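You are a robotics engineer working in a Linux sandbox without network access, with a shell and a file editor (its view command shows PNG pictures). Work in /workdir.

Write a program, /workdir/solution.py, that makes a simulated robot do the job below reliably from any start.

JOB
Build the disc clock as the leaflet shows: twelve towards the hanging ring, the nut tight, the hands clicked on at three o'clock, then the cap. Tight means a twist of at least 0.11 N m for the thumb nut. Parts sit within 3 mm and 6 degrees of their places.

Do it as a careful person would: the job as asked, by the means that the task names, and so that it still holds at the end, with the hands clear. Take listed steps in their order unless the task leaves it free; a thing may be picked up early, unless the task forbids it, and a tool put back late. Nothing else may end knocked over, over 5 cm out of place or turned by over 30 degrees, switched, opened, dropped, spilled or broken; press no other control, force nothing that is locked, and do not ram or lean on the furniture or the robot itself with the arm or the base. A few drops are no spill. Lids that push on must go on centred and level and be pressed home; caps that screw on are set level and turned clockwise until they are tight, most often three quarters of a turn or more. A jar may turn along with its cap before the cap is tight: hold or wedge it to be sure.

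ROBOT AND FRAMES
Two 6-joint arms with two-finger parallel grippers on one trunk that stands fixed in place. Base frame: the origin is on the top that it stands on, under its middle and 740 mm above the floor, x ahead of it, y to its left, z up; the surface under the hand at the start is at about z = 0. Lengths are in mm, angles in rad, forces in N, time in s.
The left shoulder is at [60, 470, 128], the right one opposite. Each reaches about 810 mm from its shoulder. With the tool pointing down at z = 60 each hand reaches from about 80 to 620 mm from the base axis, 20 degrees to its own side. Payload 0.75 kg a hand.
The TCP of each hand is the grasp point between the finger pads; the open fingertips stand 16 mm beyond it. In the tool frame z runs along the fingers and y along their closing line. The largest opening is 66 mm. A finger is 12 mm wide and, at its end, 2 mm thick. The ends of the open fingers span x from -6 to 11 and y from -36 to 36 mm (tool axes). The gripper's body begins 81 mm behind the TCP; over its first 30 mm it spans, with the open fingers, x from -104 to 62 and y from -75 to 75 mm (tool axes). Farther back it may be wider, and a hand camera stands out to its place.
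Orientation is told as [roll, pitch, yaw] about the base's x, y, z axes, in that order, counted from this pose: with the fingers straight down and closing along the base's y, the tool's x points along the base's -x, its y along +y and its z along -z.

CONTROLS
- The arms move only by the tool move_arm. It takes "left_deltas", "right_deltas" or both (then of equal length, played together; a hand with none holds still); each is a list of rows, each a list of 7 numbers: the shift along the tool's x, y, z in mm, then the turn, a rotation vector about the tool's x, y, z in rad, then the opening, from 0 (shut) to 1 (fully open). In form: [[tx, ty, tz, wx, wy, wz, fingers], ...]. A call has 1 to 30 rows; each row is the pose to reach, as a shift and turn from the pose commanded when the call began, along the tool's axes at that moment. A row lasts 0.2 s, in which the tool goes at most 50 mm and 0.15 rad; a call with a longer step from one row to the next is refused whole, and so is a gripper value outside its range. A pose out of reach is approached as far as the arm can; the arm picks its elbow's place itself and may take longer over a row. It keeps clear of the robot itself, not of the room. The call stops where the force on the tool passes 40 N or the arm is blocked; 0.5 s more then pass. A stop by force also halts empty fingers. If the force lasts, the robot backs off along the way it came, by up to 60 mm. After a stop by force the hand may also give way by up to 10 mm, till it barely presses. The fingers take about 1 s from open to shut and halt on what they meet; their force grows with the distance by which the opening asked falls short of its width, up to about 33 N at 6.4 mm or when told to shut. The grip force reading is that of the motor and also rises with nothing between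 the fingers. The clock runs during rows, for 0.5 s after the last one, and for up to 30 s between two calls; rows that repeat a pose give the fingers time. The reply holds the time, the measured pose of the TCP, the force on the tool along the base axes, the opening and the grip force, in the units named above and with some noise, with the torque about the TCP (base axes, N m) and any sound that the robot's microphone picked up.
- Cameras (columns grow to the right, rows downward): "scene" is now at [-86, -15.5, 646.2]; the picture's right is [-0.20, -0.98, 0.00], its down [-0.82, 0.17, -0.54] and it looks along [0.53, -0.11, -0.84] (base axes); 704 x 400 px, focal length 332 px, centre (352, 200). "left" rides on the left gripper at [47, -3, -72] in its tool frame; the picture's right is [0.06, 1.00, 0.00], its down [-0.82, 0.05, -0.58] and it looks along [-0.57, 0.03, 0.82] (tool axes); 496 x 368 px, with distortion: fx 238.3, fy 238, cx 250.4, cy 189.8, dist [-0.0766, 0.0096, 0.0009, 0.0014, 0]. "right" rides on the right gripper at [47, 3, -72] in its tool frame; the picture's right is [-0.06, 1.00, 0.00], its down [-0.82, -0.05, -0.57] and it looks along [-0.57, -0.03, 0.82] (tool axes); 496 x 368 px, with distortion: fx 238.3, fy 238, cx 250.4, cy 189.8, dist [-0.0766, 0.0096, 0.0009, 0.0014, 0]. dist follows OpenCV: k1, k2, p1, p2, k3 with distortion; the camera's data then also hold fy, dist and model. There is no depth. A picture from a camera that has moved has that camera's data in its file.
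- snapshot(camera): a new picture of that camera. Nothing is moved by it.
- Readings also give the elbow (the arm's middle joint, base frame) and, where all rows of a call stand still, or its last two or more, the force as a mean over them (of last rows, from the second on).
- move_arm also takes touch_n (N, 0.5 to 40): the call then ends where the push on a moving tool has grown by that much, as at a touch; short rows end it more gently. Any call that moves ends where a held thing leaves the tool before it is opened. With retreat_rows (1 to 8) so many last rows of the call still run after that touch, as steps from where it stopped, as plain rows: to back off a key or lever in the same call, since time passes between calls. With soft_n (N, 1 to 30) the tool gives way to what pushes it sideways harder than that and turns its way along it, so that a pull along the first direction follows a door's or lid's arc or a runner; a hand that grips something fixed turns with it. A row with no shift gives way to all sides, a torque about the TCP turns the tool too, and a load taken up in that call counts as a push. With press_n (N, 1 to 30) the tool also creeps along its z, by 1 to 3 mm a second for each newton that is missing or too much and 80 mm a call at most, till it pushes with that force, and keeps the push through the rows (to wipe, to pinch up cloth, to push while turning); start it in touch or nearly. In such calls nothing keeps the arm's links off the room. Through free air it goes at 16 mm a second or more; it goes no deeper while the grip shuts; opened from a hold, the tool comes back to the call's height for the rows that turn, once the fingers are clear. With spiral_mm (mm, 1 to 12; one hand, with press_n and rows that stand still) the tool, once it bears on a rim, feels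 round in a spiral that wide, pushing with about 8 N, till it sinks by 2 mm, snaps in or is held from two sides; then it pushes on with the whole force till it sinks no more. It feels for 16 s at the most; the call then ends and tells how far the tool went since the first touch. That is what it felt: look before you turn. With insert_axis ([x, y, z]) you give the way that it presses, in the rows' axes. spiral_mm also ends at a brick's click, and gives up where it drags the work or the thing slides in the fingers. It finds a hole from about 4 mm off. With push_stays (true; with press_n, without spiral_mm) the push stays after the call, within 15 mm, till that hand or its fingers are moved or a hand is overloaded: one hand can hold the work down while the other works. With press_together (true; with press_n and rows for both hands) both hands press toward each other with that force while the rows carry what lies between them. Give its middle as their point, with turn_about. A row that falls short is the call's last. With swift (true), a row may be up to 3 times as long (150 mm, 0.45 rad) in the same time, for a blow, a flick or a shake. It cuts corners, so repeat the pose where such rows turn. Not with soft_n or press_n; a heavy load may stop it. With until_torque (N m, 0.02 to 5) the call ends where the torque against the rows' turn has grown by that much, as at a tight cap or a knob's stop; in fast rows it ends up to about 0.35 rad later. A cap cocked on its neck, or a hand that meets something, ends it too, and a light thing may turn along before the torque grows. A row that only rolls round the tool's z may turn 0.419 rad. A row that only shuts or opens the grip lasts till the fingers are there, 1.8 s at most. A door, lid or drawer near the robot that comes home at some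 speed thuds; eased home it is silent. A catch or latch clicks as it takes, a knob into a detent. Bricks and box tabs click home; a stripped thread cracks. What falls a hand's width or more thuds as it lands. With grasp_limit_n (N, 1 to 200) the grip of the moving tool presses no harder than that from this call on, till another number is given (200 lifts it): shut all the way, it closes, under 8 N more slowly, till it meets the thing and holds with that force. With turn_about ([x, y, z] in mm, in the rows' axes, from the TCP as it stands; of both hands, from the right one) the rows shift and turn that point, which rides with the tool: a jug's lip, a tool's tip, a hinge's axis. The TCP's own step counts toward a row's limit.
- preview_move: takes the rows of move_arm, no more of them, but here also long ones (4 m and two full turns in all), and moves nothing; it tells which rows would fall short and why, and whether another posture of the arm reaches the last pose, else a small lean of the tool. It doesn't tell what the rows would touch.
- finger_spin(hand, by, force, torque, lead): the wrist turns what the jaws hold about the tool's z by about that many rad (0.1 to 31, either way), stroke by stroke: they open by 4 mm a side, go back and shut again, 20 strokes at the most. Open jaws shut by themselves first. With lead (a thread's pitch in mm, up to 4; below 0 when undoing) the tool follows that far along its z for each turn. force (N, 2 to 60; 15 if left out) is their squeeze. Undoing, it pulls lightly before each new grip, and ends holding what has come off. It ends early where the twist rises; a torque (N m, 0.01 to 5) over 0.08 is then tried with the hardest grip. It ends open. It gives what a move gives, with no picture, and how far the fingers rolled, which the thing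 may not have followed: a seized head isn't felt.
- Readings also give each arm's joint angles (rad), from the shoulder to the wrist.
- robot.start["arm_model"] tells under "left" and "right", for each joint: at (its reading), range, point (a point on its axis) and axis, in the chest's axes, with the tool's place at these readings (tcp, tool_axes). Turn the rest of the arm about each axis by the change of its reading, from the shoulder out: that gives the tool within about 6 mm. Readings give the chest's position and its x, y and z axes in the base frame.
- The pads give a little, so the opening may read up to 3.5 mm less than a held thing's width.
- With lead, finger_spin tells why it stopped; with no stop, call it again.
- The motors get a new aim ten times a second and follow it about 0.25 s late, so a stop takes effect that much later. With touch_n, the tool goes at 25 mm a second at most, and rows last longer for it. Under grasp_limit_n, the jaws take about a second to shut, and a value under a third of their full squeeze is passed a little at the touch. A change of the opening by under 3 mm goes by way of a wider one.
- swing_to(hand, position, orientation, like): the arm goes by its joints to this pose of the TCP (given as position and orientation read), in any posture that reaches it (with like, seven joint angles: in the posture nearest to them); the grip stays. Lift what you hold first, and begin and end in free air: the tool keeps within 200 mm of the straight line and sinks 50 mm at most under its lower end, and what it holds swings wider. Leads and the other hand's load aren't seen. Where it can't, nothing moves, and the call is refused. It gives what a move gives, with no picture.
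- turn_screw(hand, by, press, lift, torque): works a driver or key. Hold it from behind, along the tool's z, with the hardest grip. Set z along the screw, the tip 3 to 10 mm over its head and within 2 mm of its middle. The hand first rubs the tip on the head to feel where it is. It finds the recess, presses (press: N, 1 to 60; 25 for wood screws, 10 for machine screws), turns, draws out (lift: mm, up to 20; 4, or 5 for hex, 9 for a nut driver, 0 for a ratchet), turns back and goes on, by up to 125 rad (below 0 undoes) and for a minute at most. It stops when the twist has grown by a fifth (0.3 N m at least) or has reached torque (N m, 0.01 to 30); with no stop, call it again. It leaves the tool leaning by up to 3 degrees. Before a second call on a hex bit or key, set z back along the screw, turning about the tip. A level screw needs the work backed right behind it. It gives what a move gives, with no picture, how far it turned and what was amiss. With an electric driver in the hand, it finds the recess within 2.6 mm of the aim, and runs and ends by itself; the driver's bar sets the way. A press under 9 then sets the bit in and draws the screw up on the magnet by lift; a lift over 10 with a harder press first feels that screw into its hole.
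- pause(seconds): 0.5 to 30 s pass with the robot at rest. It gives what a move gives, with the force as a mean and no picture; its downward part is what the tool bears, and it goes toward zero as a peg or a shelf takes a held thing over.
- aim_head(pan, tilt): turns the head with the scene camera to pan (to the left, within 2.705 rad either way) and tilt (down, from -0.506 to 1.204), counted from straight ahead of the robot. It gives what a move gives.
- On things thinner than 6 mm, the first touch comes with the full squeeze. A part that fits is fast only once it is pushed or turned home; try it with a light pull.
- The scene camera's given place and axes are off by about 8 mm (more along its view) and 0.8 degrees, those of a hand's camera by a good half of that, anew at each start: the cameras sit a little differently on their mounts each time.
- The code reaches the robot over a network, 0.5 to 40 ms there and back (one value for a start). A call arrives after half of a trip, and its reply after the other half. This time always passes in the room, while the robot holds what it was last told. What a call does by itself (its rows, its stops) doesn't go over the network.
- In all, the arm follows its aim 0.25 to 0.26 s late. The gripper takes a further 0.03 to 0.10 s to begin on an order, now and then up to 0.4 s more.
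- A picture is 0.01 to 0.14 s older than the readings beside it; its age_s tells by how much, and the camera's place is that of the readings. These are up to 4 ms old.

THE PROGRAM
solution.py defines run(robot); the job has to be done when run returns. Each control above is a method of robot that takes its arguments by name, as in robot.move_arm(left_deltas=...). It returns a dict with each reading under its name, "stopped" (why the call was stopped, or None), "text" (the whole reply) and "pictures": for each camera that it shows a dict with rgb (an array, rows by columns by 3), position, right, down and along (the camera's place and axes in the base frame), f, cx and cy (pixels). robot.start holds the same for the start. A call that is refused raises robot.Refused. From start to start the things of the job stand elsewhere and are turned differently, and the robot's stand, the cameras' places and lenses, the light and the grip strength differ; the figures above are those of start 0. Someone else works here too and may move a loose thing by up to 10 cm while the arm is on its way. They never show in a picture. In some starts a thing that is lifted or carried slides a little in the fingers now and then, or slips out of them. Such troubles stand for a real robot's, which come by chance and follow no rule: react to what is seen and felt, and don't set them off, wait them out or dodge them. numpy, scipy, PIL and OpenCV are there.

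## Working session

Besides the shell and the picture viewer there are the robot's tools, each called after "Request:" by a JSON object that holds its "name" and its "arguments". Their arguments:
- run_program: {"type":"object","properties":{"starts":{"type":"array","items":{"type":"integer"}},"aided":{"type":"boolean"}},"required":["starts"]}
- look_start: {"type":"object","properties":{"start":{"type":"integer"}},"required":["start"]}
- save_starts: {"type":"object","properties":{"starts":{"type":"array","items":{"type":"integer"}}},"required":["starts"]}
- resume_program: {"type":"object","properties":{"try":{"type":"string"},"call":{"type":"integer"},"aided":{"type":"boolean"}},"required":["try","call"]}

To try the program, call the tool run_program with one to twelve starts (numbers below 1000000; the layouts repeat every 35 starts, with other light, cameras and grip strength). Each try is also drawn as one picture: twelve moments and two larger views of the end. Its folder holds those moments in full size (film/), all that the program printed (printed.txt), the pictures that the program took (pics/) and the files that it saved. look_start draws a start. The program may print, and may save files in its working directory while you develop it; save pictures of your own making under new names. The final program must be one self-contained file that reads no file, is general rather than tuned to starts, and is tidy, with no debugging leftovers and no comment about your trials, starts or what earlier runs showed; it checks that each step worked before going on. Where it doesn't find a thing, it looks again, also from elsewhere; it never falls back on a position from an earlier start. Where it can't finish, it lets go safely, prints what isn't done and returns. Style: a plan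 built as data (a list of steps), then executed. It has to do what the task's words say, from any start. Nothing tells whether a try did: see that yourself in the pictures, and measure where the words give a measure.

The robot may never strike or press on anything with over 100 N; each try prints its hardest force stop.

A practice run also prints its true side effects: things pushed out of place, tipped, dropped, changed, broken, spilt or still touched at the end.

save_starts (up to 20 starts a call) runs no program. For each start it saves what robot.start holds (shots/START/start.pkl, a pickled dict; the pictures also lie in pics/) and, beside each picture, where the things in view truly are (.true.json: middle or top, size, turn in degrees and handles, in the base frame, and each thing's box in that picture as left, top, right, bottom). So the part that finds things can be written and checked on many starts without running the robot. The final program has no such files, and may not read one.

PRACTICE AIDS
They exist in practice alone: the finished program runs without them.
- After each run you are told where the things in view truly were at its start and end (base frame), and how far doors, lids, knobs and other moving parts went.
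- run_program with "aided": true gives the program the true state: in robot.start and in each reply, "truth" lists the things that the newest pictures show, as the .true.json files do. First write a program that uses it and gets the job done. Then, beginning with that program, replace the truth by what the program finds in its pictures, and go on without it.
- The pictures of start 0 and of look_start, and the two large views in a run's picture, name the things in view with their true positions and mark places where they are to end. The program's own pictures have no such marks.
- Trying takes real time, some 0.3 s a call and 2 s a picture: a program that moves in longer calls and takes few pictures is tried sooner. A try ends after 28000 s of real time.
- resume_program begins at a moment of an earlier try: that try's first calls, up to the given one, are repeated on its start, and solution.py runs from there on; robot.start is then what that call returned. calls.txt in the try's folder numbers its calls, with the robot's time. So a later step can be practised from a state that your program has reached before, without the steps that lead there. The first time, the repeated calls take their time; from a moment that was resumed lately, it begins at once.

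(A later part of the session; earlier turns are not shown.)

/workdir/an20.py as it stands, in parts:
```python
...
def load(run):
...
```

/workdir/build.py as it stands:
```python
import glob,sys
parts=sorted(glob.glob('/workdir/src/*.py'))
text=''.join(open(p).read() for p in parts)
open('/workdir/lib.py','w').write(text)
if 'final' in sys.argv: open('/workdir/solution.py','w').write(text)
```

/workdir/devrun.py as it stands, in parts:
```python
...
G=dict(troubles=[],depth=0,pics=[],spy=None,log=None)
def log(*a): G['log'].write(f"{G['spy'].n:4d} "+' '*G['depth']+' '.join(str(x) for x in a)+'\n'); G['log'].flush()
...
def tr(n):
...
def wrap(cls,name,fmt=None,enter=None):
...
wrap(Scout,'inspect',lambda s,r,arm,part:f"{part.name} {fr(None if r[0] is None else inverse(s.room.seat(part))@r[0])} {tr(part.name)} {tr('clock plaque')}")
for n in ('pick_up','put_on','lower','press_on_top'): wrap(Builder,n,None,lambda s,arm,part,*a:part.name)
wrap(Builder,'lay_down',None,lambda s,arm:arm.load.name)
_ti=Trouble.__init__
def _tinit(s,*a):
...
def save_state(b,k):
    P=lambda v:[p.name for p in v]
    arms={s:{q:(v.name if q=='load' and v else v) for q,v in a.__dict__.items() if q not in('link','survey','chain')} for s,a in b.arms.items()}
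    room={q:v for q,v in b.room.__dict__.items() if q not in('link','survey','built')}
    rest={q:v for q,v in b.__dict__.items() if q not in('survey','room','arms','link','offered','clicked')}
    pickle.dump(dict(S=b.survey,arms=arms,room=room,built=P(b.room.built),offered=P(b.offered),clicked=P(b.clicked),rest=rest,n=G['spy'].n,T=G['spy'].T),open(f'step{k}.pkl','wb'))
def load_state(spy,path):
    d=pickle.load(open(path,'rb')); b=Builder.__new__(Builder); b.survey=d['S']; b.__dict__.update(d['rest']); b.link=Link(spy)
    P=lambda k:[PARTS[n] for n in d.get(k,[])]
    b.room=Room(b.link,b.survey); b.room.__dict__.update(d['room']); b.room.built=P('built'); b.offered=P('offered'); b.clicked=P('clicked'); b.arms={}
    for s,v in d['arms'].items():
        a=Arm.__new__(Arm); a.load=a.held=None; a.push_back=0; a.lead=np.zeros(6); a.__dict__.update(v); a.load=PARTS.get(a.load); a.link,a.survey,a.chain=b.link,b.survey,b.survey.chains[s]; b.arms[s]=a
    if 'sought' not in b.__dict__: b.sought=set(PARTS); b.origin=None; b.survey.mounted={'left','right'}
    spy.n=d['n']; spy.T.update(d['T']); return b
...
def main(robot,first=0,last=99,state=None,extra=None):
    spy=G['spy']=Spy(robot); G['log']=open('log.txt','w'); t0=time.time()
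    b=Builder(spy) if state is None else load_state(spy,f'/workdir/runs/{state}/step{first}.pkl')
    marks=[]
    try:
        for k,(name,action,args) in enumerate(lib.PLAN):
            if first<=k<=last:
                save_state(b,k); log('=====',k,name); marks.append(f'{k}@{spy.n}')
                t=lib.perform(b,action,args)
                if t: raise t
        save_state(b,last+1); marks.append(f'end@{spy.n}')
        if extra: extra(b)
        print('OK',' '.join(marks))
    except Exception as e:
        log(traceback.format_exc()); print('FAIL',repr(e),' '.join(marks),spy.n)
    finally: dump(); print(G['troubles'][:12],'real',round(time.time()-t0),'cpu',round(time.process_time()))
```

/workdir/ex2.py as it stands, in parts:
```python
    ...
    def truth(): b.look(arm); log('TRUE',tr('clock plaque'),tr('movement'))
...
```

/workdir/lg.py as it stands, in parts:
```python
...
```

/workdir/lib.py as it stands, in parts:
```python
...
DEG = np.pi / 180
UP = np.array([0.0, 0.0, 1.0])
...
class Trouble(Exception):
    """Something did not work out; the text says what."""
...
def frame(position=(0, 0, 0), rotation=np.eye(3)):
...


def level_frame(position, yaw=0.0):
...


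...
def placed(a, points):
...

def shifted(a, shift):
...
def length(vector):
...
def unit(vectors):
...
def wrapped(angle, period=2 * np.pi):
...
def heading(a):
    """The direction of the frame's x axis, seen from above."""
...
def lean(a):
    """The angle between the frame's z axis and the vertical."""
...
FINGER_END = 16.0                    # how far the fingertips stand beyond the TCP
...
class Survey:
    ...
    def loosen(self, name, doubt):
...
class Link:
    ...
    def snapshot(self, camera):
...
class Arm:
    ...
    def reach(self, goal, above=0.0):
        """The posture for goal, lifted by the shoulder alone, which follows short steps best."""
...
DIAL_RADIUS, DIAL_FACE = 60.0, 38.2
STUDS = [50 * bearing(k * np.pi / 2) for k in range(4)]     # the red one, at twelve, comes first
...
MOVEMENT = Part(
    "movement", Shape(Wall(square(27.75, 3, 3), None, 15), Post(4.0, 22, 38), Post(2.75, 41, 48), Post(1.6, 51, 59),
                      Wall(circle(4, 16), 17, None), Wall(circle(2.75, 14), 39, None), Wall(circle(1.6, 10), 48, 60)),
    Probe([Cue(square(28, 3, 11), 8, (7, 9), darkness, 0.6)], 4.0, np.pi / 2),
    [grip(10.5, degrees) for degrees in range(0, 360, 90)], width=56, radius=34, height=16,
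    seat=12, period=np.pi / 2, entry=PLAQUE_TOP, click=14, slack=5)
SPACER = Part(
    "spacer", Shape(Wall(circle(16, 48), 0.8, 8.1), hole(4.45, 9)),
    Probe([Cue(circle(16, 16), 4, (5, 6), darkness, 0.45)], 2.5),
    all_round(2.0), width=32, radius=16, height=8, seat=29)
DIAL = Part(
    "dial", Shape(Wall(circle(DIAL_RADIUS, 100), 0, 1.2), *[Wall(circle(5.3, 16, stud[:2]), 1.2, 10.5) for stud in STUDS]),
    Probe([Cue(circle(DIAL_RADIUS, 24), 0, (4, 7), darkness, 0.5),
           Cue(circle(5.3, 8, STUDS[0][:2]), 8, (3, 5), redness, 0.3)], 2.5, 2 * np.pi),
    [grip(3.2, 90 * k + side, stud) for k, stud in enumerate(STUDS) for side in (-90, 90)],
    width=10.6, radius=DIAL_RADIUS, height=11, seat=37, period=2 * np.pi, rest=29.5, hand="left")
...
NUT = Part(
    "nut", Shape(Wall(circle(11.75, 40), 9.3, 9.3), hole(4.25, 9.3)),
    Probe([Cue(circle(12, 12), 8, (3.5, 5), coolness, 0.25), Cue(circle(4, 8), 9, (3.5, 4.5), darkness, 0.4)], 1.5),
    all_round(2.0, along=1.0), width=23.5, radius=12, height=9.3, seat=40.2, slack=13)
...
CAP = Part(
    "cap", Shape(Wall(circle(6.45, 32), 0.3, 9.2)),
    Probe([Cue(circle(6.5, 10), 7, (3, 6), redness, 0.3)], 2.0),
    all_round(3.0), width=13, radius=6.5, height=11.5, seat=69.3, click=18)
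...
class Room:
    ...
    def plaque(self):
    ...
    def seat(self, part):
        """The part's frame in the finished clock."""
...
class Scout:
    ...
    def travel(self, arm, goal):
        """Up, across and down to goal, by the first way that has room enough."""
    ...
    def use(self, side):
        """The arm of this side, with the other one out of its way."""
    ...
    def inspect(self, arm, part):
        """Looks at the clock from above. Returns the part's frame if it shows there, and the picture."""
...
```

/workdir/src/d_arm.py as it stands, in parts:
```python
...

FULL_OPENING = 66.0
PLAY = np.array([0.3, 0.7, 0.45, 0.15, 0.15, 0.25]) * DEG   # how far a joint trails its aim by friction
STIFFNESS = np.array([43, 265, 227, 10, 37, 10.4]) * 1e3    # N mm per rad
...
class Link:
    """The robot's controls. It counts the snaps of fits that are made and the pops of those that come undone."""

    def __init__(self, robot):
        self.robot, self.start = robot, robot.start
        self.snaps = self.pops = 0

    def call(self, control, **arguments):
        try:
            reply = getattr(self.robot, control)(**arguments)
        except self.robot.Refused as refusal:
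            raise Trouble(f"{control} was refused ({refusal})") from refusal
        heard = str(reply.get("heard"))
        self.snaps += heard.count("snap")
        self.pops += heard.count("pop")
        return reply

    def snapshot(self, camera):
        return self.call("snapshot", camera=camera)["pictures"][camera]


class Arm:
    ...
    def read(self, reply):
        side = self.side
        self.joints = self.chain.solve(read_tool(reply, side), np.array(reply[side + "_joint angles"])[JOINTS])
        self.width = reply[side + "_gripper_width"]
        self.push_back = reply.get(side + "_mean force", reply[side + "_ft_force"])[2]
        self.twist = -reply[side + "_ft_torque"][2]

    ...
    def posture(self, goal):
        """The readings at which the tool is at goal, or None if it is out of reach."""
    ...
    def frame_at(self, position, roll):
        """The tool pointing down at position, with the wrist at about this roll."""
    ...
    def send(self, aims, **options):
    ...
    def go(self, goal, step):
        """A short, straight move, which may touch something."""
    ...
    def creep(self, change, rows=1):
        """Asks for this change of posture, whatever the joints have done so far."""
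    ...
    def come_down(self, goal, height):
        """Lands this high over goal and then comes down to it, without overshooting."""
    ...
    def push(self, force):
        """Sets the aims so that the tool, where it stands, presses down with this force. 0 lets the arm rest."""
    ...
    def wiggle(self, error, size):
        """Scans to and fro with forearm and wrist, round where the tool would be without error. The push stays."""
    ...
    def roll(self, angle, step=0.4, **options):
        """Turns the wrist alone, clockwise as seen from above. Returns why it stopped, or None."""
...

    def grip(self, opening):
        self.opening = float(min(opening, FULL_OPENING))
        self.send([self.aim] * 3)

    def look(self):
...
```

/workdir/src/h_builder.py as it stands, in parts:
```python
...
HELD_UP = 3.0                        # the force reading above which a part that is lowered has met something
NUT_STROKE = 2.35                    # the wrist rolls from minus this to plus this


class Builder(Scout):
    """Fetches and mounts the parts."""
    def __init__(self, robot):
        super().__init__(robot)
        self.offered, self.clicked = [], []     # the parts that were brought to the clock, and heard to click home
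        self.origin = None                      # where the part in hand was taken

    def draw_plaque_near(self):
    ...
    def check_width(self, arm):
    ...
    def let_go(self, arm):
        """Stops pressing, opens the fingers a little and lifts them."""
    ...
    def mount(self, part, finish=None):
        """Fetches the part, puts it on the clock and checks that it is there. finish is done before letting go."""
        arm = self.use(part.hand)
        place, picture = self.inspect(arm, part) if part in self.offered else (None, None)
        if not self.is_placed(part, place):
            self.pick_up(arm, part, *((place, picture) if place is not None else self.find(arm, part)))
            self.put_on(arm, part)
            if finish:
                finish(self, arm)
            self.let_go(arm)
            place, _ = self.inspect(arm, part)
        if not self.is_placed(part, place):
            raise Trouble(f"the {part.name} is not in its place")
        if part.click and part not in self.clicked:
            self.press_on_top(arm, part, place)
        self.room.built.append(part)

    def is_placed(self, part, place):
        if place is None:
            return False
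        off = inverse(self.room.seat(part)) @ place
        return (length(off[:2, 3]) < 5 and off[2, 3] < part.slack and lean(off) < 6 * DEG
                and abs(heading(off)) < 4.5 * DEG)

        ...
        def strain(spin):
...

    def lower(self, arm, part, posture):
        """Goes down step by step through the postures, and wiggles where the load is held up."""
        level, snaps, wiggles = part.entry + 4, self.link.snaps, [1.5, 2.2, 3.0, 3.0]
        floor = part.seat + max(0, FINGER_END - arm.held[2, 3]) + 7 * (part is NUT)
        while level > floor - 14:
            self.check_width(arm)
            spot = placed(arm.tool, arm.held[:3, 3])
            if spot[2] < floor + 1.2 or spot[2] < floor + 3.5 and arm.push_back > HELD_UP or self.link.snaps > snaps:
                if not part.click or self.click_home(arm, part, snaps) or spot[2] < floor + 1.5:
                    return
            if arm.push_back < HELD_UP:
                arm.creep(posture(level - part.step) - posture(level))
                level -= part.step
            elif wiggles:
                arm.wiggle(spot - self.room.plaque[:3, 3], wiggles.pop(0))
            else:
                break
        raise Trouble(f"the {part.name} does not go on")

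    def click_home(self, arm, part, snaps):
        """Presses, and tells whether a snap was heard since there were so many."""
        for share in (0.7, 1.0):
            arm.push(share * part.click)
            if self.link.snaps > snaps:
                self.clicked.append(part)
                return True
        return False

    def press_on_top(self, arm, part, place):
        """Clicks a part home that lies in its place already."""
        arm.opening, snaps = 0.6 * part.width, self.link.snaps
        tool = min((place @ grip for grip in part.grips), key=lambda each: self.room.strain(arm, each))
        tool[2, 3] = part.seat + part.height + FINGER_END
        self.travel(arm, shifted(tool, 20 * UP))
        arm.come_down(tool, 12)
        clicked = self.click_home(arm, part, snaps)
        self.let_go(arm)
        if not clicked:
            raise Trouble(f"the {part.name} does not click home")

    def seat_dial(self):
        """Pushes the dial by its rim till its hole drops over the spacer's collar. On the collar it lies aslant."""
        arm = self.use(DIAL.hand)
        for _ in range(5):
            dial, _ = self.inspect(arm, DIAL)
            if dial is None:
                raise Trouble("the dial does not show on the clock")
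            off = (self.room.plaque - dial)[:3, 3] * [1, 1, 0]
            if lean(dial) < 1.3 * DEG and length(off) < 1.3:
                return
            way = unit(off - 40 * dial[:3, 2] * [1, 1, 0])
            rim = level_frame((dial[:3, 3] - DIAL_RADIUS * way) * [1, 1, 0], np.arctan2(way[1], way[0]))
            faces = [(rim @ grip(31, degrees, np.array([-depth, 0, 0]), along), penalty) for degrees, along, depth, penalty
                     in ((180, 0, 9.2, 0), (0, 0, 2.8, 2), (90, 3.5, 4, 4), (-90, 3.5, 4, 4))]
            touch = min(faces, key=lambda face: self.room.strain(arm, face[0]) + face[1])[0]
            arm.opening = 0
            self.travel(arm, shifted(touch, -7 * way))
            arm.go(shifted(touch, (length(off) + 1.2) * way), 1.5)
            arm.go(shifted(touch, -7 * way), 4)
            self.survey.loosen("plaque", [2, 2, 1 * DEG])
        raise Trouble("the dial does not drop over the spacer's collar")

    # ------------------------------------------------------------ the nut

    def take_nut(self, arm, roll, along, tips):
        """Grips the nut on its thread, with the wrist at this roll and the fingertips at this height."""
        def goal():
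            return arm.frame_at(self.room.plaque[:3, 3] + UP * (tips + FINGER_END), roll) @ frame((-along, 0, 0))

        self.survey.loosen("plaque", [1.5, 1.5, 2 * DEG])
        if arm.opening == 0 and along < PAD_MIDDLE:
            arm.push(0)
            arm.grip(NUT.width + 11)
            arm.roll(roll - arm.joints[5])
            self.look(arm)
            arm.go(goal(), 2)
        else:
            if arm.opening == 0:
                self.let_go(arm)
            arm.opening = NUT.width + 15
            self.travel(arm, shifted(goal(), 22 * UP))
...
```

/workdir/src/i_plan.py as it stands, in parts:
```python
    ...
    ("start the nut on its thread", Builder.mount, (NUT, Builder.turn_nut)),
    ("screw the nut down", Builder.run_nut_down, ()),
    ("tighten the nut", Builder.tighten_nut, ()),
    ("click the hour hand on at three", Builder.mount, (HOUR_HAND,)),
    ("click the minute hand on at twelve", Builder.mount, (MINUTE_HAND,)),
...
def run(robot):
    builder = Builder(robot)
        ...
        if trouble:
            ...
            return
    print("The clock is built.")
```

```bash
cd /workdir && python3 - <<'E'
import re
def sub(path,a,b,n=1):
    s=open(path).read(); assert s.count(a)>=1,(path,a); open(path,'w').write(s.replace(a,b) if n==0 else s.replace(a,b,n))
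d='src/d_arm.py'
sub(d,'''    """The robot's controls. It counts the snaps of fits that are made and the pops of those that come undone."""''','''    """The robot's controls. fits counts the snaps that were heard, less the pops of fits that came undone."""''')
sub(d,"        self.snaps = self.pops = 0\n","        self.fits = 0\n")
sub(d,'''        self.snaps += heard.count("snap")
        self.pops += heard.count("pop")
''','''        self.fits += heard.count("snap") - heard.count("pop")
''')
sub(d,'''self.twist = -reply[side + "_ft_torque"][2]''','''self.twist = reply[side + "_ft_torque"][2]''')
sub(d,'''    def grip(self, opening):
        self.opening = float(min(opening, FULL_OPENING))
        self.send([self.aim] * 3)
''','''    def grip(self, opening, squeeze=FULL_SQUEEZE):
        self.opening = float(min(opening, FULL_OPENING))
        self.send([self.aim] * 3, grasp_limit_n=squeeze)
''')
sub(d,"FULL_OPENING = 66.0\n","FULL_OPENING, FULL_SQUEEZE = 66.0, 200\n")
h='src/h_builder.py'
s=open(h).read()
s=s.replace('''        self.offered, self.clicked = [], []     # the parts that were brought to the clock, and heard to click home
        self.origin = None                      # where the part in hand was taken
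''','''        self.offered = []            # the parts that were brought to the clock
        self.origin = None           # where the part in hand was taken
        self.drags = []              # the twists that were read while the wrist rolled freely
        self.doubts = []             # what could not be made sure of
''')
s=s.replace('''        if part.click and part not in self.clicked:
            self.press_on_top(arm, part, place)
        self.room.built.append(part)
''','''        self.secure(arm, part)
        self.room.built.append(part)
''')
s=s.replace("and abs(heading(off)) < 4.5 * DEG)","and abs(heading(off)) < 5.5 * DEG)")
a=s.index("    def lower(self"); b=s.index("    def seat_dial")
s=s[:a]+'''    def lower(self, arm, part, posture):
        """Goes down step by step through the postures, and wiggles where the load is held up."""
        level, wiggles = part.entry + 4, [1.5, 2.2, 3.0, 3.0]
        floor = part.seat + max(0, FINGER_END - arm.held[2, 3]) + 7 * (part is NUT)
        while level > floor - 14:
            self.check_width(arm)
            spot = placed(arm.tool, arm.held[:3, 3])
            if part.click and self.all_clicked(part):
                return
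            if spot[2] < floor + (3.5 if arm.push_back > HELD_UP else 1.2):
                if not part.click or self.click_home(arm, part) or spot[2] < floor + 1.5:
                    return
            if arm.push_back < HELD_UP:
                arm.creep(posture(level - part.step) - posture(level))
                level -= part.step
            elif wiggles:
                arm.wiggle(spot - self.room.plaque[:3, 3], wiggles.pop(0))
            else:
                break
        raise Trouble(f"the {part.name} does not go on")

    def all_clicked(self, part):
        """Whether, by ear, all fits up to this part's hold."""
        return self.link.fits + len(self.doubts) >= sum(each.click > 0 for each in {*self.room.built, part})

    def click_home(self, arm, part):
        for share in (0.7, 1.0):
            arm.push(share * (part.click or MOVEMENT.click))
            if self.all_clicked(part):
                return True
        return False

    def secure(self, arm, part):
        """Presses on top of the part, to both sides of the spindle, if it or one under it has not clicked home."""
        top = SPACER if part is DIAL else part
        for attempt in range(3):
            if self.all_clicked(part):
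                return
            tool = min((self.room.seat(top) @ grip for grip in top.grips),
                       key=lambda each: self.room.strain(arm, each, attempt % 2 * 1.5))
            tool[2, 3] = top.seat + top.height + FINGER_END
            arm.opening = 0 if top is CAP else 0.6 * top.width
            self.travel(arm, shifted(tool, 24 * UP))
            arm.come_down(tool, 16)
            self.click_home(arm, part)
            self.let_go(arm)
            if not self.is_placed(part, self.inspect(arm, part)[0]):
                raise Trouble(f"the {part.name} is not in its place")
        if not self.all_clicked(part):
            self.doubts.append(f"a click is missing at or under the {part.name}, though it was pressed home")

'''+s[b:]
a=s.index("    def seat_dial")
s=s[:a]+'''    def seat_dial(self):
        """Sees to it that the dial lies flat round the spacer's collar, with twelve towards the ring."""
        arm = self.use(DIAL.hand)
        for _ in range(7):
            dial, _ = self.inspect(arm, DIAL)
            if dial is None:
                raise Trouble("the dial does not show on the clock")
            off = (self.room.plaque - dial)[:3, 3] * [1, 1, 0]
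            if lean(dial) > 1.3 * DEG or length(off) > 1.5:
                self.shift_dial(arm, dial, off)
            elif abs(wrapped(heading(dial) - heading(self.room.plaque))) > 2.5 * DEG:
                self.turn_dial(arm, dial)
            else:
                return
            self.survey.loosen("plaque", [2, 2, 1 * DEG])
        raise Trouble("the dial does not come to lie flat and straight")

    def shift_dial(self, arm, dial, off):
        """Pushes the dial by its rim till its hole drops over the collar. On the collar it lies aslant."""
        way = unit(off - 40 * dial[:3, 2] * [1, 1, 0])
        rim = level_frame((dial[:3, 3] - DIAL_RADIUS * way) * [1, 1, 0], np.arctan2(way[1], way[0]))
        faces = [(rim @ grip(31, degrees, np.array([-depth, 0, 0]), along), penalty) for degrees, along, depth, penalty
                 in ((180, 0, 9.2, 0), (0, 0, 2.8, 2), (90, 3.5, 4, 4), (-90, 3.5, 4, 4))]
        touch = min(faces, key=lambda face: self.room.strain(arm, face[0]) + face[1])[0]
        arm.opening = 0
        self.travel(arm, shifted(touch, -7 * way))
        arm.go(shifted(touch, (length(off) + 1.2) * way), 1.5)
        arm.go(shifted(touch, -7 * way), 4)

    def turn_dial(self, arm, dial):
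        """Shuts the fingers where a stud belongs, which brings it there."""
        straight = level_frame(dial[:3, 3] * [1, 1, 0] + DIAL.seat * UP, heading(self.room.plaque))
        tool = min((straight @ grip(5, 90 * k + side, stud) for k, stud in enumerate(STUDS) for side in (0, 180)),
                   key=lambda each: self.room.strain(arm, each))
        arm.opening = DIAL.width + 12 + 2 * length(placed(dial, STUDS[0]) - placed(straight, STUDS[0]))
        self.travel(arm, shifted(tool, 20 * UP))
        arm.come_down(tool, 12)
        arm.grip(0, LIGHT_SQUEEZE)
        self.let_go(arm)

    # ------------------------------------------------------------ the nut

    def take_nut(self, arm, roll, along, tips, squeeze):
        """Grips the nut on its thread, with the wrist at this roll and the fingertips at this height."""
        def goal():
            return arm.frame_at(self.room.plaque[:3, 3] + UP * (tips + FINGER_END), roll) @ frame((-along, 0, 0))

        self.survey.loosen("plaque", [1.5, 1.5, 2 * DEG])
        if arm.opening == 0:
            arm.push(0)
            arm.grip(NUT.width + 11)
            arm.roll(roll - arm.joints[5])
            self.drags.append(-arm.twist)
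            self.look(arm)
            arm.go(goal(), 2)
        else:
            arm.opening = NUT.width + 15
            self.travel(arm, shifted(goal(), 22 * UP))
            self.look(arm)
            arm.come_down(goal(), 14)
        arm.grip(0, squeeze)
        if abs(arm.width + 1 - NUT.width) > 2.5:
            raise Trouble("the fingers did not get hold of the nut")

    def turn_nut(self, arm):
        """One stroke, pressing so that the plaque stays put. Tells whether the nut resisted."""
        arm.push(4)
        return bool(arm.roll(NUT_STROKE - arm.joints[5], 0.25, until_torque=0.06))

    def twist_nut(self, arm):
        """Turns on in small steps. Tells whether the nut has borne well over the twist that counts as tight."""
        drag, twists = np.mean(self.drags + [0.05] * 2), []
        arm.push(6)
        for _ in range(20):
            arm.roll(0.045)
            twists.append(arm.twist - drag)
            if sum(twists[-3:]) / 3 > 1.7 * TIGHT or sum(twists[-7:]) / 7 > 1.25 * TIGHT:
                return True
        return False

    def tighten_nut(self):
        """Runs the nut down with a light grip, which does not lever the movement out, and ends with the hardest."""
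        arm = self.use(NUT.hand)
        for _ in range(14):
            self.take_nut(arm, -NUT_STROKE, 1.5, 44.0, LIGHT_SQUEEZE)
            if self.turn_nut(arm):
                self.let_go(arm)
                self.secure(arm, NUT)
                self.take_nut(arm, -0.5, 3.5, 42.5, FULL_SQUEEZE)
                if self.twist_nut(arm):
                    self.let_go(arm)
                    self.secure(arm, NUT)
                    return
        raise Trouble("the nut does not get tight")

    def check_dial(self):
        if not self.is_placed(DIAL, self.inspect(self.use(NUT.hand), DIAL)[0]):
            raise Trouble("the dial has turned with the nut")
'''
s=s.replace("NUT_STROKE = 2.35                    # the wrist rolls from minus this to plus this\n","NUT_STROKE = 2.35                    # the wrist rolls from minus this to plus this\nTIGHT = 0.11                         # N m\nLIGHT_SQUEEZE = 16                   # N\n")
open(h,'w').write(s)
p='src/i_plan.py'
sub(p,'''    ("screw the nut down", Builder.run_nut_down, ()),
    ("tighten the nut", Builder.tighten_nut, ()),
''','''    ("screw the nut tight", Builder.tighten_nut, ()),
    ("check that the dial has stayed straight", Builder.check_dial, ()),
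''')
sub(p,'''    print("The clock is built.")''','''    print("; ".join(["The clock is built"] + builder.doubts) + ".")''')
r='devrun.py'
sub(r,"for n in ('pick_up','put_on','lower','press_on_top')","for n in ('pick_up','put_on','lower','click_home')")
sub(r,"clicked=P(b.clicked),","fits=b.link.fits,")
sub(r,"b.clicked=P('clicked'); b.arms={}","b.link.fits=d.get('fits',len(P('clicked'))); b.arms={}\n    for q in ('drags','doubts'): b.__dict__.setdefault(q,[])")
sub(r,"wrap(Builder,'lay_down',None,lambda s,arm:arm.load.name)","wrap(Builder,'lay_down',None,lambda s,arm:arm.load.name)\nfor n in ('shift_dial','turn_dial','twist_nut'): wrap(Builder,n,None,lambda s,*a:'')")
sub(r,"print('OK',' '.join(marks))","print('OK',' '.join(marks),b.doubts,'fits',b.link.fits)")
E
python3 build.py && python3 -c "import devrun" && cat > solution.py <<'E'
import sys; sys.path.insert(0,'/workdir')
import devrun,lib
lib.ATTEMPTS=3
def run(robot): devrun.main(robot,first=13,state='025_start8')
E
ls runs | tail -5
```

```text
024_start1
025_start1
025_start26
025_start8
026_start8
```

Request:
{"name": "resume_program", "arguments": {"try": "025_start8", "call": 331, "aided": true}}

```text
start 8: the program ran to its end; ended at 849 s after 143 calls; force stops 0; side effects: none; picture: runs/027_start8/film.png
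truly, at the start (base frame, mm): clock plaque middle [181.0, 34.0, 10.0], turned -84.0 degrees; rubber spacer middle [367.0, -266.0, 5.0], turned 79.0 degrees; painted dial middle [139.0, 235.0, 35.0], turned -38.0 degrees; brass washer middle [273.0, -260.0, 18.0], turned -90.0 degrees; clock movement middle [281.0, -113.0, 40.0], turned -108.0 degrees; thumb nut middle [188.0, -267.0, 14.0], turned 28.0 degrees; hour hand middle [138.0, -194.0, 21.0], turned -90.0 degrees; minute hand middle [147.0, -125.0, 21.0], turned -90.0 degrees; centre cap middle [203.0, -161.0, 15.0], turned -122.0 degrees; clock leaflet middle [438.0, 40.0, 133.0], turned -90.0 degrees; clock parts board middle [198.0, -185.0, 12.0], turned -90.0 degrees; dial rest middle [139.0, 235.0, 18.0], turned -63.0 degrees
truly, at the end (base frame, mm): clock plaque middle [176.0, 12.0, 10.0], turned -87.0 degrees; painted dial middle [167.0, 11.0, 42.0], turned -89.0 degrees; thumb nut middle [167.0, 11.0, 44.0], turned 169.0 degrees; hour hand middle [168.0, -3.0, 55.0], turned -86.0 degrees; minute hand middle [191.0, 12.0, 64.0], turned -87.0 degrees; clock parts board middle [198.0, -187.0, 12.0], turned -89.0 degrees; dial rest middle [139.0, 236.0, 18.0], turned -63.0 degrees; clock leaflet middle [438.0, 40.0, 133.0], turned -90.0 degrees; brush box middle [270.0, -723.0, 10.0], turned 1.0 degrees
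OK 13@331 14@367 15@401 16@473 end@474 ['a click is missing at or under the cap, though it was pressed home'] fits 3
[] real 545 cpu 7
```

```bash
cd /workdir; python3 lg.py 027_start8 331 480 'search|sight_l|travel' 190 | cut -c1-330
```

```text
331 ===== 13 click the hour hand on at three
333 fit #333 [137. -177.7 16.7] y-89.9 t1.1 q1.00 s0
333 locate hour hand [137. -177.7 16.7] y-89.9 t1.1 <[138. -179.5 17.] y-90 t0> probe 1.00
333 pick_up > hour hand
335 fit #335 [136.7 -177.8 17.1] y-90.1 t0.5 q1.00 s0
335 locate hour hand [136.7 -177.8 17.1] y-90.1 t0.5 <[138. -179.5 17.] y-90 t0> probe 0.98
337 land [-0.1 -0.4 -1.4] tip [136.7 -175.3 30.2] F0.2 T0.01 w30.0
339 come_down err [-0.7 0.1 0.5] tip [136.1 -174.6 20.1] F1.0 T0.01 w30.0
340 grip 0 tip [136. -174.7 20.] F2.4 T0.01 w14.1
341 go err [-0.2 -0.1 2.6] part [-29.6 -194.2 33.2] F-1.5 T-0.04 w14.1
342 check_hold > was [3.2 0. 19.] y-0.4 t0.2 truth-in-tool [4.8 -1.2 19.2] <[137.7 -179.5 33.] y-89 t0>
342 fit #342 [3.3 -0. 18.8] y-1.0 t0.7 q0.82 s0
342 fit #342 [3.2 -0. 18.8] y-1.0 t1.1 q0.85 s0
342 check_hold [3.3 -0. 18.8] y-1.0 t0.7 w14.1
342 put_on > hour hand
344 check_hold > was [3.3 -0. 18.8] y-1.0 t0.7 truth-in-tool [5.3 -1.2 19.3] <[166. 14.5 85.] y-86 t1>
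344 fit #344 [3.4 -0.1 18.5] y-0.9 t0.7 q0.93 s0
344 check_hold [3.4 -0.1 18.5] y-0.9 t0.7 w14.1
351 land [-0.8 -2. 2.1] part [-0.7 -1.5 79.] F-0.4 T-0.01 w14.1
351 lower > hour hand
   steps (-0.6,-0.5,77.4 F0.3) (-0.9,-1.2,73.8 F0.4) (-0.8,-0.6,71.3 F0.7) (-0.7,0.,69.1 F0.8) (-0.8,-0.9,65.4 F0.8) (-0.8,-0.4,62.4 F1.2) (-0.4,-0.5,59.8 F1.1) (-0.2,-0.1,58.6 F1.4) (-0.1,-0.3,56. F1.3) (0.1,0.,53.8 F1.4)
362 !! heard: snap
   steps (0.1,0.,51.6 F4.4)
363 push 0 tip [-0.4 2.6 54.4] F-1.5 T0.04 w14.1
364 grip 25.1 tip [-0.1 3.1 54.2] F-0.4 T0.00 w24.8
365 go err [0. -0.4 -0.9] tip [-0.1 2.7 71.3] F-1.7 T0.01 w24.8
367 fit #367 [166.1 15.4 51.4] y-86.3 t1.1 q0.73 s1
367 inspect hour hand [-0.1 0.1 0.4] y0.3 t1.1 <[167. 13.5 51.] y-86 t0> <[167. 13.5 0.] y3 t0>
367 ===== 14 click the minute hand on at twelve
369 fit #369 [122. -123. 16.1] y-0.1 t1.1 q0.98 s1
369 locate minute hand [122. -123. 16.1] y-0.1 t1.1 <[121.5 -126. 17.] y0 t0> probe 0.98
369 pick_up > minute hand
371 fit #371 [122.5 -123.7 15.9] y0.2 t0.6 q1.00 s0
371 locate minute hand [122.5 -123.7 15.9] y0.2 t0.6 <[121.5 -126. 17.] y0 t0> probe 0.96
374 land [0.1 -1.2 -1.2] tip [125.6 -124.8 29.2] F0.1 T-0.03 w30.3
376 come_down err [-0. -1.3 -0.9] tip [125.4 -125.1 17.5] F0.8 T0.01 w30.3
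377 grip 0 tip [125.3 -125.2 17.2] F1.7 T0.04 w14.1
378 go err [0.3 1.3 1.5] part [-43. -137.7 32.3] F-2.1 T-0.01 w14.1
379 check_hold > was [2.9 0. 17.6] y179.6 t1.0 truth-in-tool [3.4 -2.2 15.9] <[122.5 -124.6 34.] y-1 t0>
379 fit #379 [2.7 -0.2 17.2] y-178.7 t1.1 q1.00 s0
379 check_hold [2.7 -0.2 17.2] y-178.7 t1.1 w14.1
379 put_on > minute hand
381 check_hold > was [2.7 -0.2 17.2] y-178.7 t1.1 truth-in-tool [4.2 -1.5 16.] <[162.5 14.7 87.] y3 t1>
381 fit #381 [3. -0.1 16.8] y-178.6 t1.0 q0.95 s0
381 check_hold [3. -0.1 16.8] y-178.6 t1.0 w14.1
387 land [-0.9 -0.5 -0.6] part [-0.8 0.1 76.4] F0.2 T-0.02 w14.1
387 lower > minute hand
   steps (-0.6,0.9,76. F0.3) (-0.5,0.4,74.2 F1.0) (-0.7,0.3,71.6 F7.2)
391 wiggle [-0.7 0.3 71.6] (1.5,) part [1.1 -1.4 68.2] F0.8 T0.00 w14.1
   steps (1.2,-0.5,67.2 F1.7) (1.,-0.1,66.2 F2.3) (1.1,-0.,63.4 F1.7) (1.1,-0.1,60.6 F1.3)
395 click_home > minute hand
396 !! heard: snap
396 push 9.8 part [1. -0.3 58.7] F12.4 T-0.03 w14.1
397 push 0 tip [4.2 -0.8 59.5] F-2.1 T0.01 w14.1
398 grip 25.1 tip [4.3 -0. 59.5] F-0.3 T-0.01 w24.8
399 go err [0.2 0.2 -0.1] tip [4.6 0.1 77.4] F-1.6 T-0.04 w24.8
401 fit #401 [165.2 14.2 62.1] y3.3 t0.7 q0.87 s1
401 inspect minute hand [-0.7 -0.1 2.1] y-0.1 t0.7 <[166.5 11.7 60.] y3 t0> <[167. 12.5 0.] y3 t0>
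401 ===== 15 press the cap on
403 fit #403 [201.7 -160.1 9.] y0.0 t0.4 q1.00 s0
403 locate cap [201.7 -160.1 9.] y0.0 t0.4 <[203. -163. 9.] y-121 t0> probe 1.00
403 pick_up > cap
405 fit #405 [201.4 -160.3 9.1] y-0.0 t0.3 q1.00 s0
405 locate cap [201.4 -160.3 9.1] y-0.0 t0.3 <[203. -163. 9.] y-121 t0> probe 1.00
409 land [0.3 -1.2 -1.1] tip [199.5 -159.4 26.5] F0.3 T0.01 w27.8
411 come_down err [0.2 -1.2 -1.] tip [199.5 -159.5 11.1] F0.8 T-0.03 w27.8
412 grip 0 tip [199.1 -159.7 11.] F1.1 T-0.03 w11.8
413 go err [1.2 1.1 0.8] part [36.2 -172.6 24.9] F-1.9 T0.04 w11.8
414 check_hold > was [1.9 -0. 18.] y-44.9 t0.4 truth-in-tool [4.6 1.1 17.9] <[203. -161. 25.] y-121 t1>
414 fit #414 [1.8 -0.1 18.2] y-44.9 t0.4 q0.64 s0
414 fit #414 [2.4 -0.3 19.2] y-46.3 t17.1 q0.64 s0
414 check_hold [1.8 -0.1 18.2] y-44.9 t0.4 w11.8
414 put_on > cap
416 check_hold > was [1.8 -0.1 18.2] y-44.9 t0.4 truth-in-tool [4.3 -1.9 18.] <[163. 13. 87.] y-177 t0>
416 fit #416 [2.1 0. 17.8] y-44.8 t0.5 q0.64 s0
416 fit #416 [2.7 0. 16.3] y-44.9 t0.8 q0.64 s0
416 check_hold [2.1 0. 17.8] y-44.8 t0.5 w11.8
424 land [-0.1 -2. -0.6] part [0. -1.5 76.3] F-0.2 T-0.02 w11.8
424 lower > cap
   steps (0.4,-0.,75.8 F0.8) (0.2,-0.6,72.9 F1.0) (0.1,-0.5,70.1 F3.0)
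427 click_home > cap
428 !! heard: snap, pop
428 push 12.6 part [-0.3 -0.7 69.] F15.4 T0.00 w11.8
429 push 18.0 part [-0.6 -1.4 66.3] F19.1 T0.01 w11.8
430 push 0 tip [-0.1 0.1 68.6] F0.1 T0.00 w11.8
431 grip 22.8 tip [0.3 1.2 68.4] F-0.1 T0.02 w22.9
432 go err [0. 0.3 0.] tip [0.3 1.4 86.4] F-1.4 T0.03 w22.9
434 fit #434 [165.4 13.5 69.1] y3.4 t0.2 q0.81 s0
434 inspect cap [-0.4 -0.3 -0.2] y0.0 t0.2 <[167. 11. 69.] y-175 t0> <[167. 11.5 0.] y3 t0>
438 land [-0.5 -0.4 -1.8] tip [0.1 2.5 95.] F0.3 T-0.02 w0.0
440 come_down err [-0.8 -1.1 -0.6] tip [-0.2 1.9 80.2] F2.5 T0.04 w0.0
440 click_home > cap
441 push 12.6 tip [-0.5 1.7 80.1] F15.9 T0.00 w0.0
442 push 18.0 tip [-0.7 1.6 80.] F19.8 T0.01 w0.0
443 push 0 tip [-1.4 -0.1 80.5] F0.6 T-0.01 w0.0
444 grip 11.0 tip [-1.2 0.4 80.6] F-0.4 T0.02 w11.1
445 go err [-0.3 -0.3 -0.7] tip [-1.5 0.1 97.9] F-2.0 T0.06 w11.1
447 fit #447 [165.3 13.6 69.1] y3.4 t0.2 q0.81 s0
447 inspect cap [-0.4 -0.2 -0.2] y-0.0 t0.2 <[167. 11. 69.] y-175 t0> <[167. 11.5 0.] y3 t0>
452 land [0.9 -0.8 1.2] tip [3.8 -1.4 98.] F0.7 T0.04 w0.0
454 come_down err [0.4 -0.7 -0.3] tip [3.3 -1.3 80.5] F2.6 T0.01 w0.0
454 click_home > cap
455 push 12.6 tip [3.2 -1.4 80.4] F14.8 T-0.03 w0.0
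456 push 18.0 tip [3.1 -1.5 80.3] F19.7 T0.04 w0.0
457 push 0 tip [3.6 -2.4 80.5] F0.9 T-0.01 w0.0
458 grip 11.0 tip [3.6 -1.6 80.6] F-0.1 T0.00 w11.1
459 go err [-0.2 -0.8 1.1] tip [3.4 -2.4 99.7] F-1.6 T0.03 w11.1
461 fit #461 [164.3 13.1 71.1] y3.5 t0.3 q0.72 s0
461 inspect cap [-1.4 -0.6 1.8] y-0.0 t0.3 <[167. 11. 69.] y-176 t0> <[167. 11.5 0.] y3 t0>
464 land [-0.1 -1.8 0.1] tip [0.5 1.1 96.9] F-0.8 T0.02 w0.0
466 come_down err [0.3 -0.5 0.6] tip [0.8 2.4 81.4] F1.0 T0.01 w0.0
466 click_home > cap
467 push 12.6 tip [0.7 2.4 80.3] F14.8 T-0.01 w0.0
468 push 18.0 tip [0.7 2.4 80.3] F20.7 T0.00 w0.0
469 push 0 tip [0.9 2.6 80.6] F3.4 T0.09 w0.0
470 grip 11.0 tip [-2.3 3.3 80.7] F1.0 T0.04 w10.7
471 go err [0. 0.8 -1.3] tip [-2.2 4. 97.4] F-1.5 T-0.02 w11.1
473 fit #473 [165.5 12.9 70.6] y3.5 t0.3 q0.78 s0
473 inspect cap [-0.1 -0.9 1.3] y0.0 t0.3 <[167. 11. 69.] y-176 t0> <[167. 11.5 0.] y3 t0>
473 ===== 16 take the hands clear
```

View /workdir/runs/027_start8/film.png

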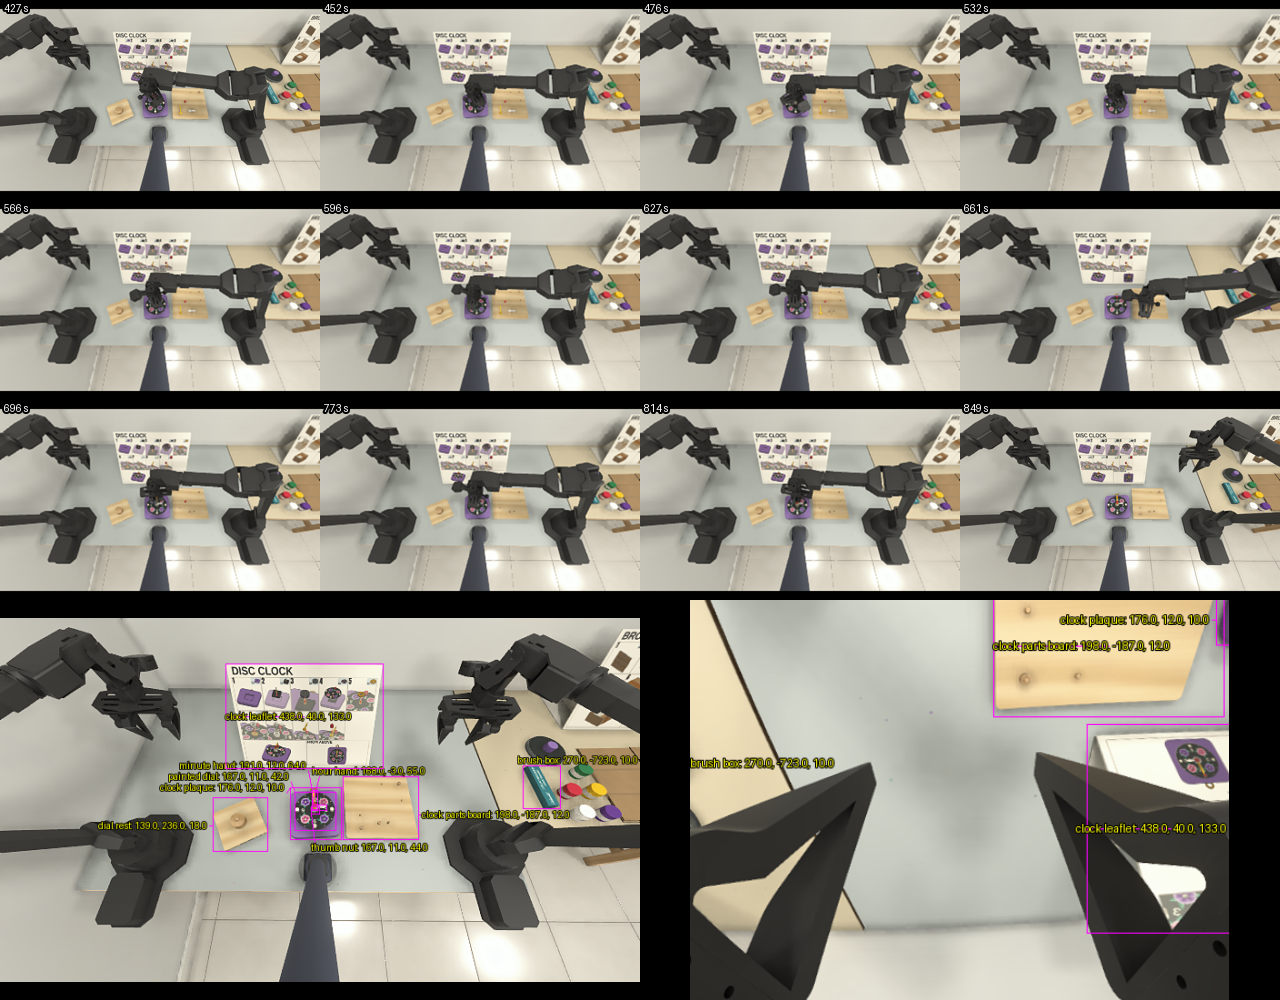

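```bash
cd /workdir && cat > ex3.py <<'E'
import devrun,lib
from lib import *
from devrun import log,tr,G
def show(b,arm,what):
    b.link.snapshot('right'); 
    T=G['spy'].T
    log(what,'tip',placed(arm.tool,[0,0,16])[2].round(1),'F',arm.push_back,'fits',b.link.fits,*[n[:4]+tr(n) for n in ('cap','minute hand','hour hand','dial','clock plaque')])
def extra(b):
    arm=b.arms['right']
    place,pic=b.inspect(arm,CAP)
    tool=min((b.room.seat(CAP)@g for g in CAP.grips),key=lambda t:b.room.strain(arm,t))
    arm.opening=28; b.travel(arm,shifted(tool,22*UP)); b.look(arm); arm.come_down(tool,14); arm.grip(0,12); show(b,arm,'gripped')
    base=arm.joints.copy(); up=arm.reach(tool,above=1.0)-arm.reach(tool)
    for k in range(4):
        arm.creep(up*2.0); show(b,arm,f'up{k}')
    for k in range(5):
        arm.creep(-up*2.0); show(b,arm,f'down{k}')
        if arm.push_back>3: break
    for f in (3,5,7,9):
        arm.push(f); show(b,arm,f'push{f}')
        if b.link.fits>3: break
    b.let_go(arm); show(b,arm,'end')
def run(robot): devrun.main(robot,first=16,last=15,state='027_start8',extra=extra)
E
cat > solution.py <<'E'
import sys; sys.path.insert(0,'/workdir')
from ex3 import run
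E
python3 - <<'E'
import pickle,sys
sys.path.insert(0,'/workdir')
import devrun
P,calls=pickle.load(open('/workdir/runs/027_start8/log.pkl','rb'))
for c in calls:
    if c[0] in (428,): print(c[3]['text'][:900]); print(c[3].keys())
print(P[-1].truth['centre cap'])
E
```

```text
clock: 770.2
left_position: [283.5, 376.7, 225.2]
left_orientation: [-0.01, -0.014, -0.021]
left_ft_force: [-0.2, 0.3, -0.5]
left_mean force: [-0.18, -0.1, -0.05]
left_ft_torque: [-0.05, 0.02, -0.04]
left_gripper_width: 65.9
left_grasp_force: 0.0
left_joint angles: [0.391, -0.396, 0.0, 1.976, 0.005, 1.546, 0.37]
left_elbow: [4.0, 492.8, 428.0]
right_position: [167.1, 17.0, 86.5]
right_orientation: [-0.022, -0.012, 1.366]
right_ft_force: [0.0, 2.6, 16.1]
right_mean force: [1.21, 2.65, 15.44]
right_ft_torque: [0.0, 0.0, 0.0]
right_gripper_width: 11.8
right_grasp_force: 25.3
right_joint angles: [1.363, 0.536, 0.0, 1.271, -0.024, 1.325, 0.002]
right_elbow: [102.2, -270.2, 355.9]
right joints allow a turn about the tool's z of: [2.967, -2.967]
chest position: [-0.0, -0.0, 128.1]
chest axes: [[1.0, 0.0, 0.0001], [0.0, 1.0, 0.0], [-0.0001, 0.0, 1.0]]
head pan, tilt: [0.0, 1.119]
heard: snap, po
dict_keys(['stopped', 'text', 'clock', 'left_position', 'left_orientation', 'left_ft_force', 'left_mean force', 'left_ft_torque', 'left_gripper_width', 'left_grasp_force', 'left_joint angles', 'left_elbow', 'right_position', 'right_orientation', 'right_ft_force', 'right_mean force', 'right_ft_torque', 'right_gripper_width', 'right_grasp_force', 'right_joint angles', 'right_elbow', "right joints allow a turn about the tool's z of", 'chest position', 'chest axes', 'head pan, tilt', 'heard'])
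{'name': 'centre cap', 'centre': [167.0, 11.0, 75.0], 'size': [13.0, 13.0, 11.0], 'yaw': -176.0, 'tilt': 0, 'foot_top_z': [69.0, 80.0]}
```

Request:
{"name": "resume_program", "arguments": {"try": "027_start8", "call": 473, "aided": true}}

```text
start 8: the program ran to its end; ended at 878 s after 40 calls; force stops 0; side effects: none; picture: runs/028_start8/film.png
truly, at the start (base frame, mm): clock plaque middle [181.0, 34.0, 10.0], turned -84.0 degrees; rubber spacer middle [367.0, -266.0, 5.0], turned 79.0 degrees; painted dial middle [139.0, 235.0, 35.0], turned -38.0 degrees; brass washer middle [273.0, -260.0, 18.0], turned -90.0 degrees; clock movement middle [281.0, -113.0, 40.0], turned -108.0 degrees; thumb nut middle [188.0, -267.0, 14.0], turned 28.0 degrees; hour hand middle [138.0, -194.0, 21.0], turned -90.0 degrees; minute hand middle [147.0, -125.0, 21.0], turned -90.0 degrees; centre cap middle [203.0, -161.0, 15.0], turned -122.0 degrees; clock leaflet middle [438.0, 40.0, 133.0], turned -90.0 degrees; clock parts board middle [198.0, -185.0, 12.0], turned -90.0 degrees; dial rest middle [139.0, 235.0, 18.0], turned -63.0 degrees
truly, at the end (base frame, mm): clock plaque middle [176.0, 12.0, 10.0], turned -87.0 degrees; painted dial middle [166.0, 11.0, 42.0], turned -89.0 degrees; brass washer middle [167.0, 11.0, 39.0], turned -11.0 degrees; thumb nut middle [167.0, 11.0, 44.0], turned 169.0 degrees; hour hand middle [168.0, -3.0, 55.0], turned -86.0 degrees; minute hand middle [190.0, 12.0, 64.0], turned -87.0 degrees; centre cap middle [167.0, 11.0, 75.0], turned -176.0 degrees; clock parts board middle [198.0, -187.0, 12.0], turned -89.0 degrees; dial rest middle [139.0, 236.0, 18.0], turned -63.0 degrees; clock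 leaflet middle [438.0, 40.0, 133.0], turned -90.0 degrees
OK end@473 ['a click is missing at or under the cap, though it was pressed home'] fits 3
[] real 132 cpu 1
```

```bash
cd /workdir && python3 lg.py 028_start8 473 520 'search|sight_l|travel| fit ' 230 | cut -c1-330
```

```text
475 inspect cap [-0.1 -1.3 1.8] y0.0 t0.5 <[167. 11. 69.] y-176 t0> <[167. 11.5 0.] y3 t0>
479 land [-0.7 0.3 -2.6] tip [-0.1 3.2 83.7] F0.2 T0.04 w27.8
481 come_down err [-0.5 0.6 0.2] tip [0.1 3.5 72.5] F1.1 T0.01 w27.8
482 grip 0 (12,) tip [0.2 2.6 69.1] F0.6 T0.00 w12.2
483 gripped tip 69.1 F 0.64 fits 3 cap<[167. 11. 69.] y-176 t0> minu<[165.5 10.7 60.] y3 t0> hour<[167. 11.5 51.] y-86 t0> dial<[166. 11. 37.] y1 t0> cloc<[167. 11.5 0.] y3 t0>
485 up0 tip 69.3 F -0.47 fits 3 cap<[166. 11. 69.] y-176 t0> minu<[165.5 10.7 60.] y3 t0> hour<[166. 10.5 51.] y-86 t0> dial<[166. 11. 37.] y1 t0> cloc<[167. 11.5 0.] y3 t0>
487 up1 tip 69.4 F -1.74 fits 3 cap<[166. 10. 70.] y-176 t0> minu<[165.5 10.7 61.] y3 t1> hour<[166. 10.5 51.] y-86 t1> dial<[166. 11. 36.] y1 t1> cloc<[167. 11.5 0.] y3 t0>
489 up2 tip 72.9 F -1.23 fits 3 cap<[167. 11. 73.] y-176 t1> minu<[165.5 11.7 64.] y3 t1> hour<[167. 11.5 55.] y-86 t1> dial<[166. 11. 40.] y1 t1> cloc<[167. 11.5 0.] y3 t0>
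491 up3 tip 78.5 F -1.56 fits 3 cap<[167. 11. 79.] y-176 t2> minu<[165.6 11.3 70.] y4 t1> hour<[167. 11.5 60.] y-86 t2> dial<[166. 12. 45.] y1 t1> cloc<[167. 11.5 0.] y3 t0>
493 down0 tip 78.0 F -0.71 fits 3 cap<[167. 11. 78.] y-176 t2> minu<[165.6 11.3 69.] y4 t2> hour<[167. 12.5 59.] y-86 t2> dial<[166. 12. 44.] y1 t2> cloc<[167. 11.5 0.] y3 t0>
495 down1 tip 78.4 F -1.28 fits 3 cap<[166. 10. 78.] y-176 t1> minu<[165.6 9.3 69.] y4 t1> hour<[166. 10.5 60.] y-86 t1> dial<[165. 11. 44.] y1 t1> cloc<[167. 11.5 0.] y3 t0>
497 down2 tip 75.2 F 0.05 fits 3 cap<[166. 10. 75.] y-176 t1> minu<[165.6 10.3 66.] y4 t1> hour<[166. 10.5 57.] y-86 t1> dial<[165. 10. 42.] y2 t1> cloc<[167. 11.5 0.] y3 t0>
499 down3 tip 70.3 F 0.62 fits 3 cap<[166. 10. 70.] y-176 t1> minu<[165.5 9.7 61.] y3 t1> hour<[166. 10.5 52.] y-86 t1> dial<[166. 11. 37.] y1 t1> cloc<[167. 11.5 0.] y3 t0>
501 down4 tip 70.1 F 2.73 fits 3 cap<[166. 11. 70.] y-176 t1> minu<[165.6 10.3 61.] y4 t0> hour<[166. 11.5 52.] y-86 t0> dial<[166. 11. 37.] y1 t0> cloc<[167. 11.5 0.] y3 t0>
502 push 3 tip [0.1 2. 69.9] F2.6 T0.03 w12.2
503 push3 tip 69.9 F 2.57 fits 3 cap<[166. 10. 70.] y-176 t1> minu<[165.6 10.3 61.] y4 t1> hour<[166. 10.5 52.] y-86 t1> dial<[166. 11. 37.] y1 t1> cloc<[167. 11.5 0.] y3 t0>
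504 push 5 tip [-0.3 1.4 69.7] F5.8 T0.00 w12.2
505 push5 tip 69.7 F 5.76 fits 3 cap<[166. 10. 70.] y-176 t1> minu<[165.5 10.7 61.] y3 t1> hour<[166. 10.5 51.] y-86 t1> dial<[166. 11. 36.] y1 t1> cloc<[167. 11.5 0.] y3 t0>
506 push 7 tip [0.1 2. 68.1] F9.9 T0.01 w12.2
507 push7 tip 68.1 F 9.86 fits 3 cap<[167. 11. 69.] y-176 t1> minu<[165.5 10.7 60.] y3 t0> hour<[166. 10.5 51.] y-86 t0> dial<[166. 11. 37.] y1 t0> cloc<[167. 11.5 0.] y3 t0>
508 push 9 tip [0.1 2. 68.1] F13.0 T0.02 w12.2
509 push9 tip 68.1 F 13.02 fits 3 cap<[167. 11. 69.] y-176 t0> minu<[165.5 10.7 60.] y3 t0> hour<[166. 11.5 51.] y-86 t0> dial<[166. 11. 37.] y1 t0> cloc<[167. 11.5 0.] y3 t0>
510 push 0 tip [0.2 2. 68.2] F0.6 T-0.01 w12.2
511 grip 23.2 tip [-0.1 1.9 68.2] F0.5 T0.02 w23.3
512 go err [-0.1 0.2 0.4] tip [-0.2 2. 86.7] F-1.9 T0.00 w23.3
513 end tip 86.7 F -1.91 fits 3 cap<[167. 11. 69.] y-176 t0> minu<[165.5 10.7 60.] y3 t0> hour<[167. 11.5 51.] y-86 t0> dial<[166. 11. 37.] y1 t0> cloc<[167. 11.5 0.] y3 t0>
```

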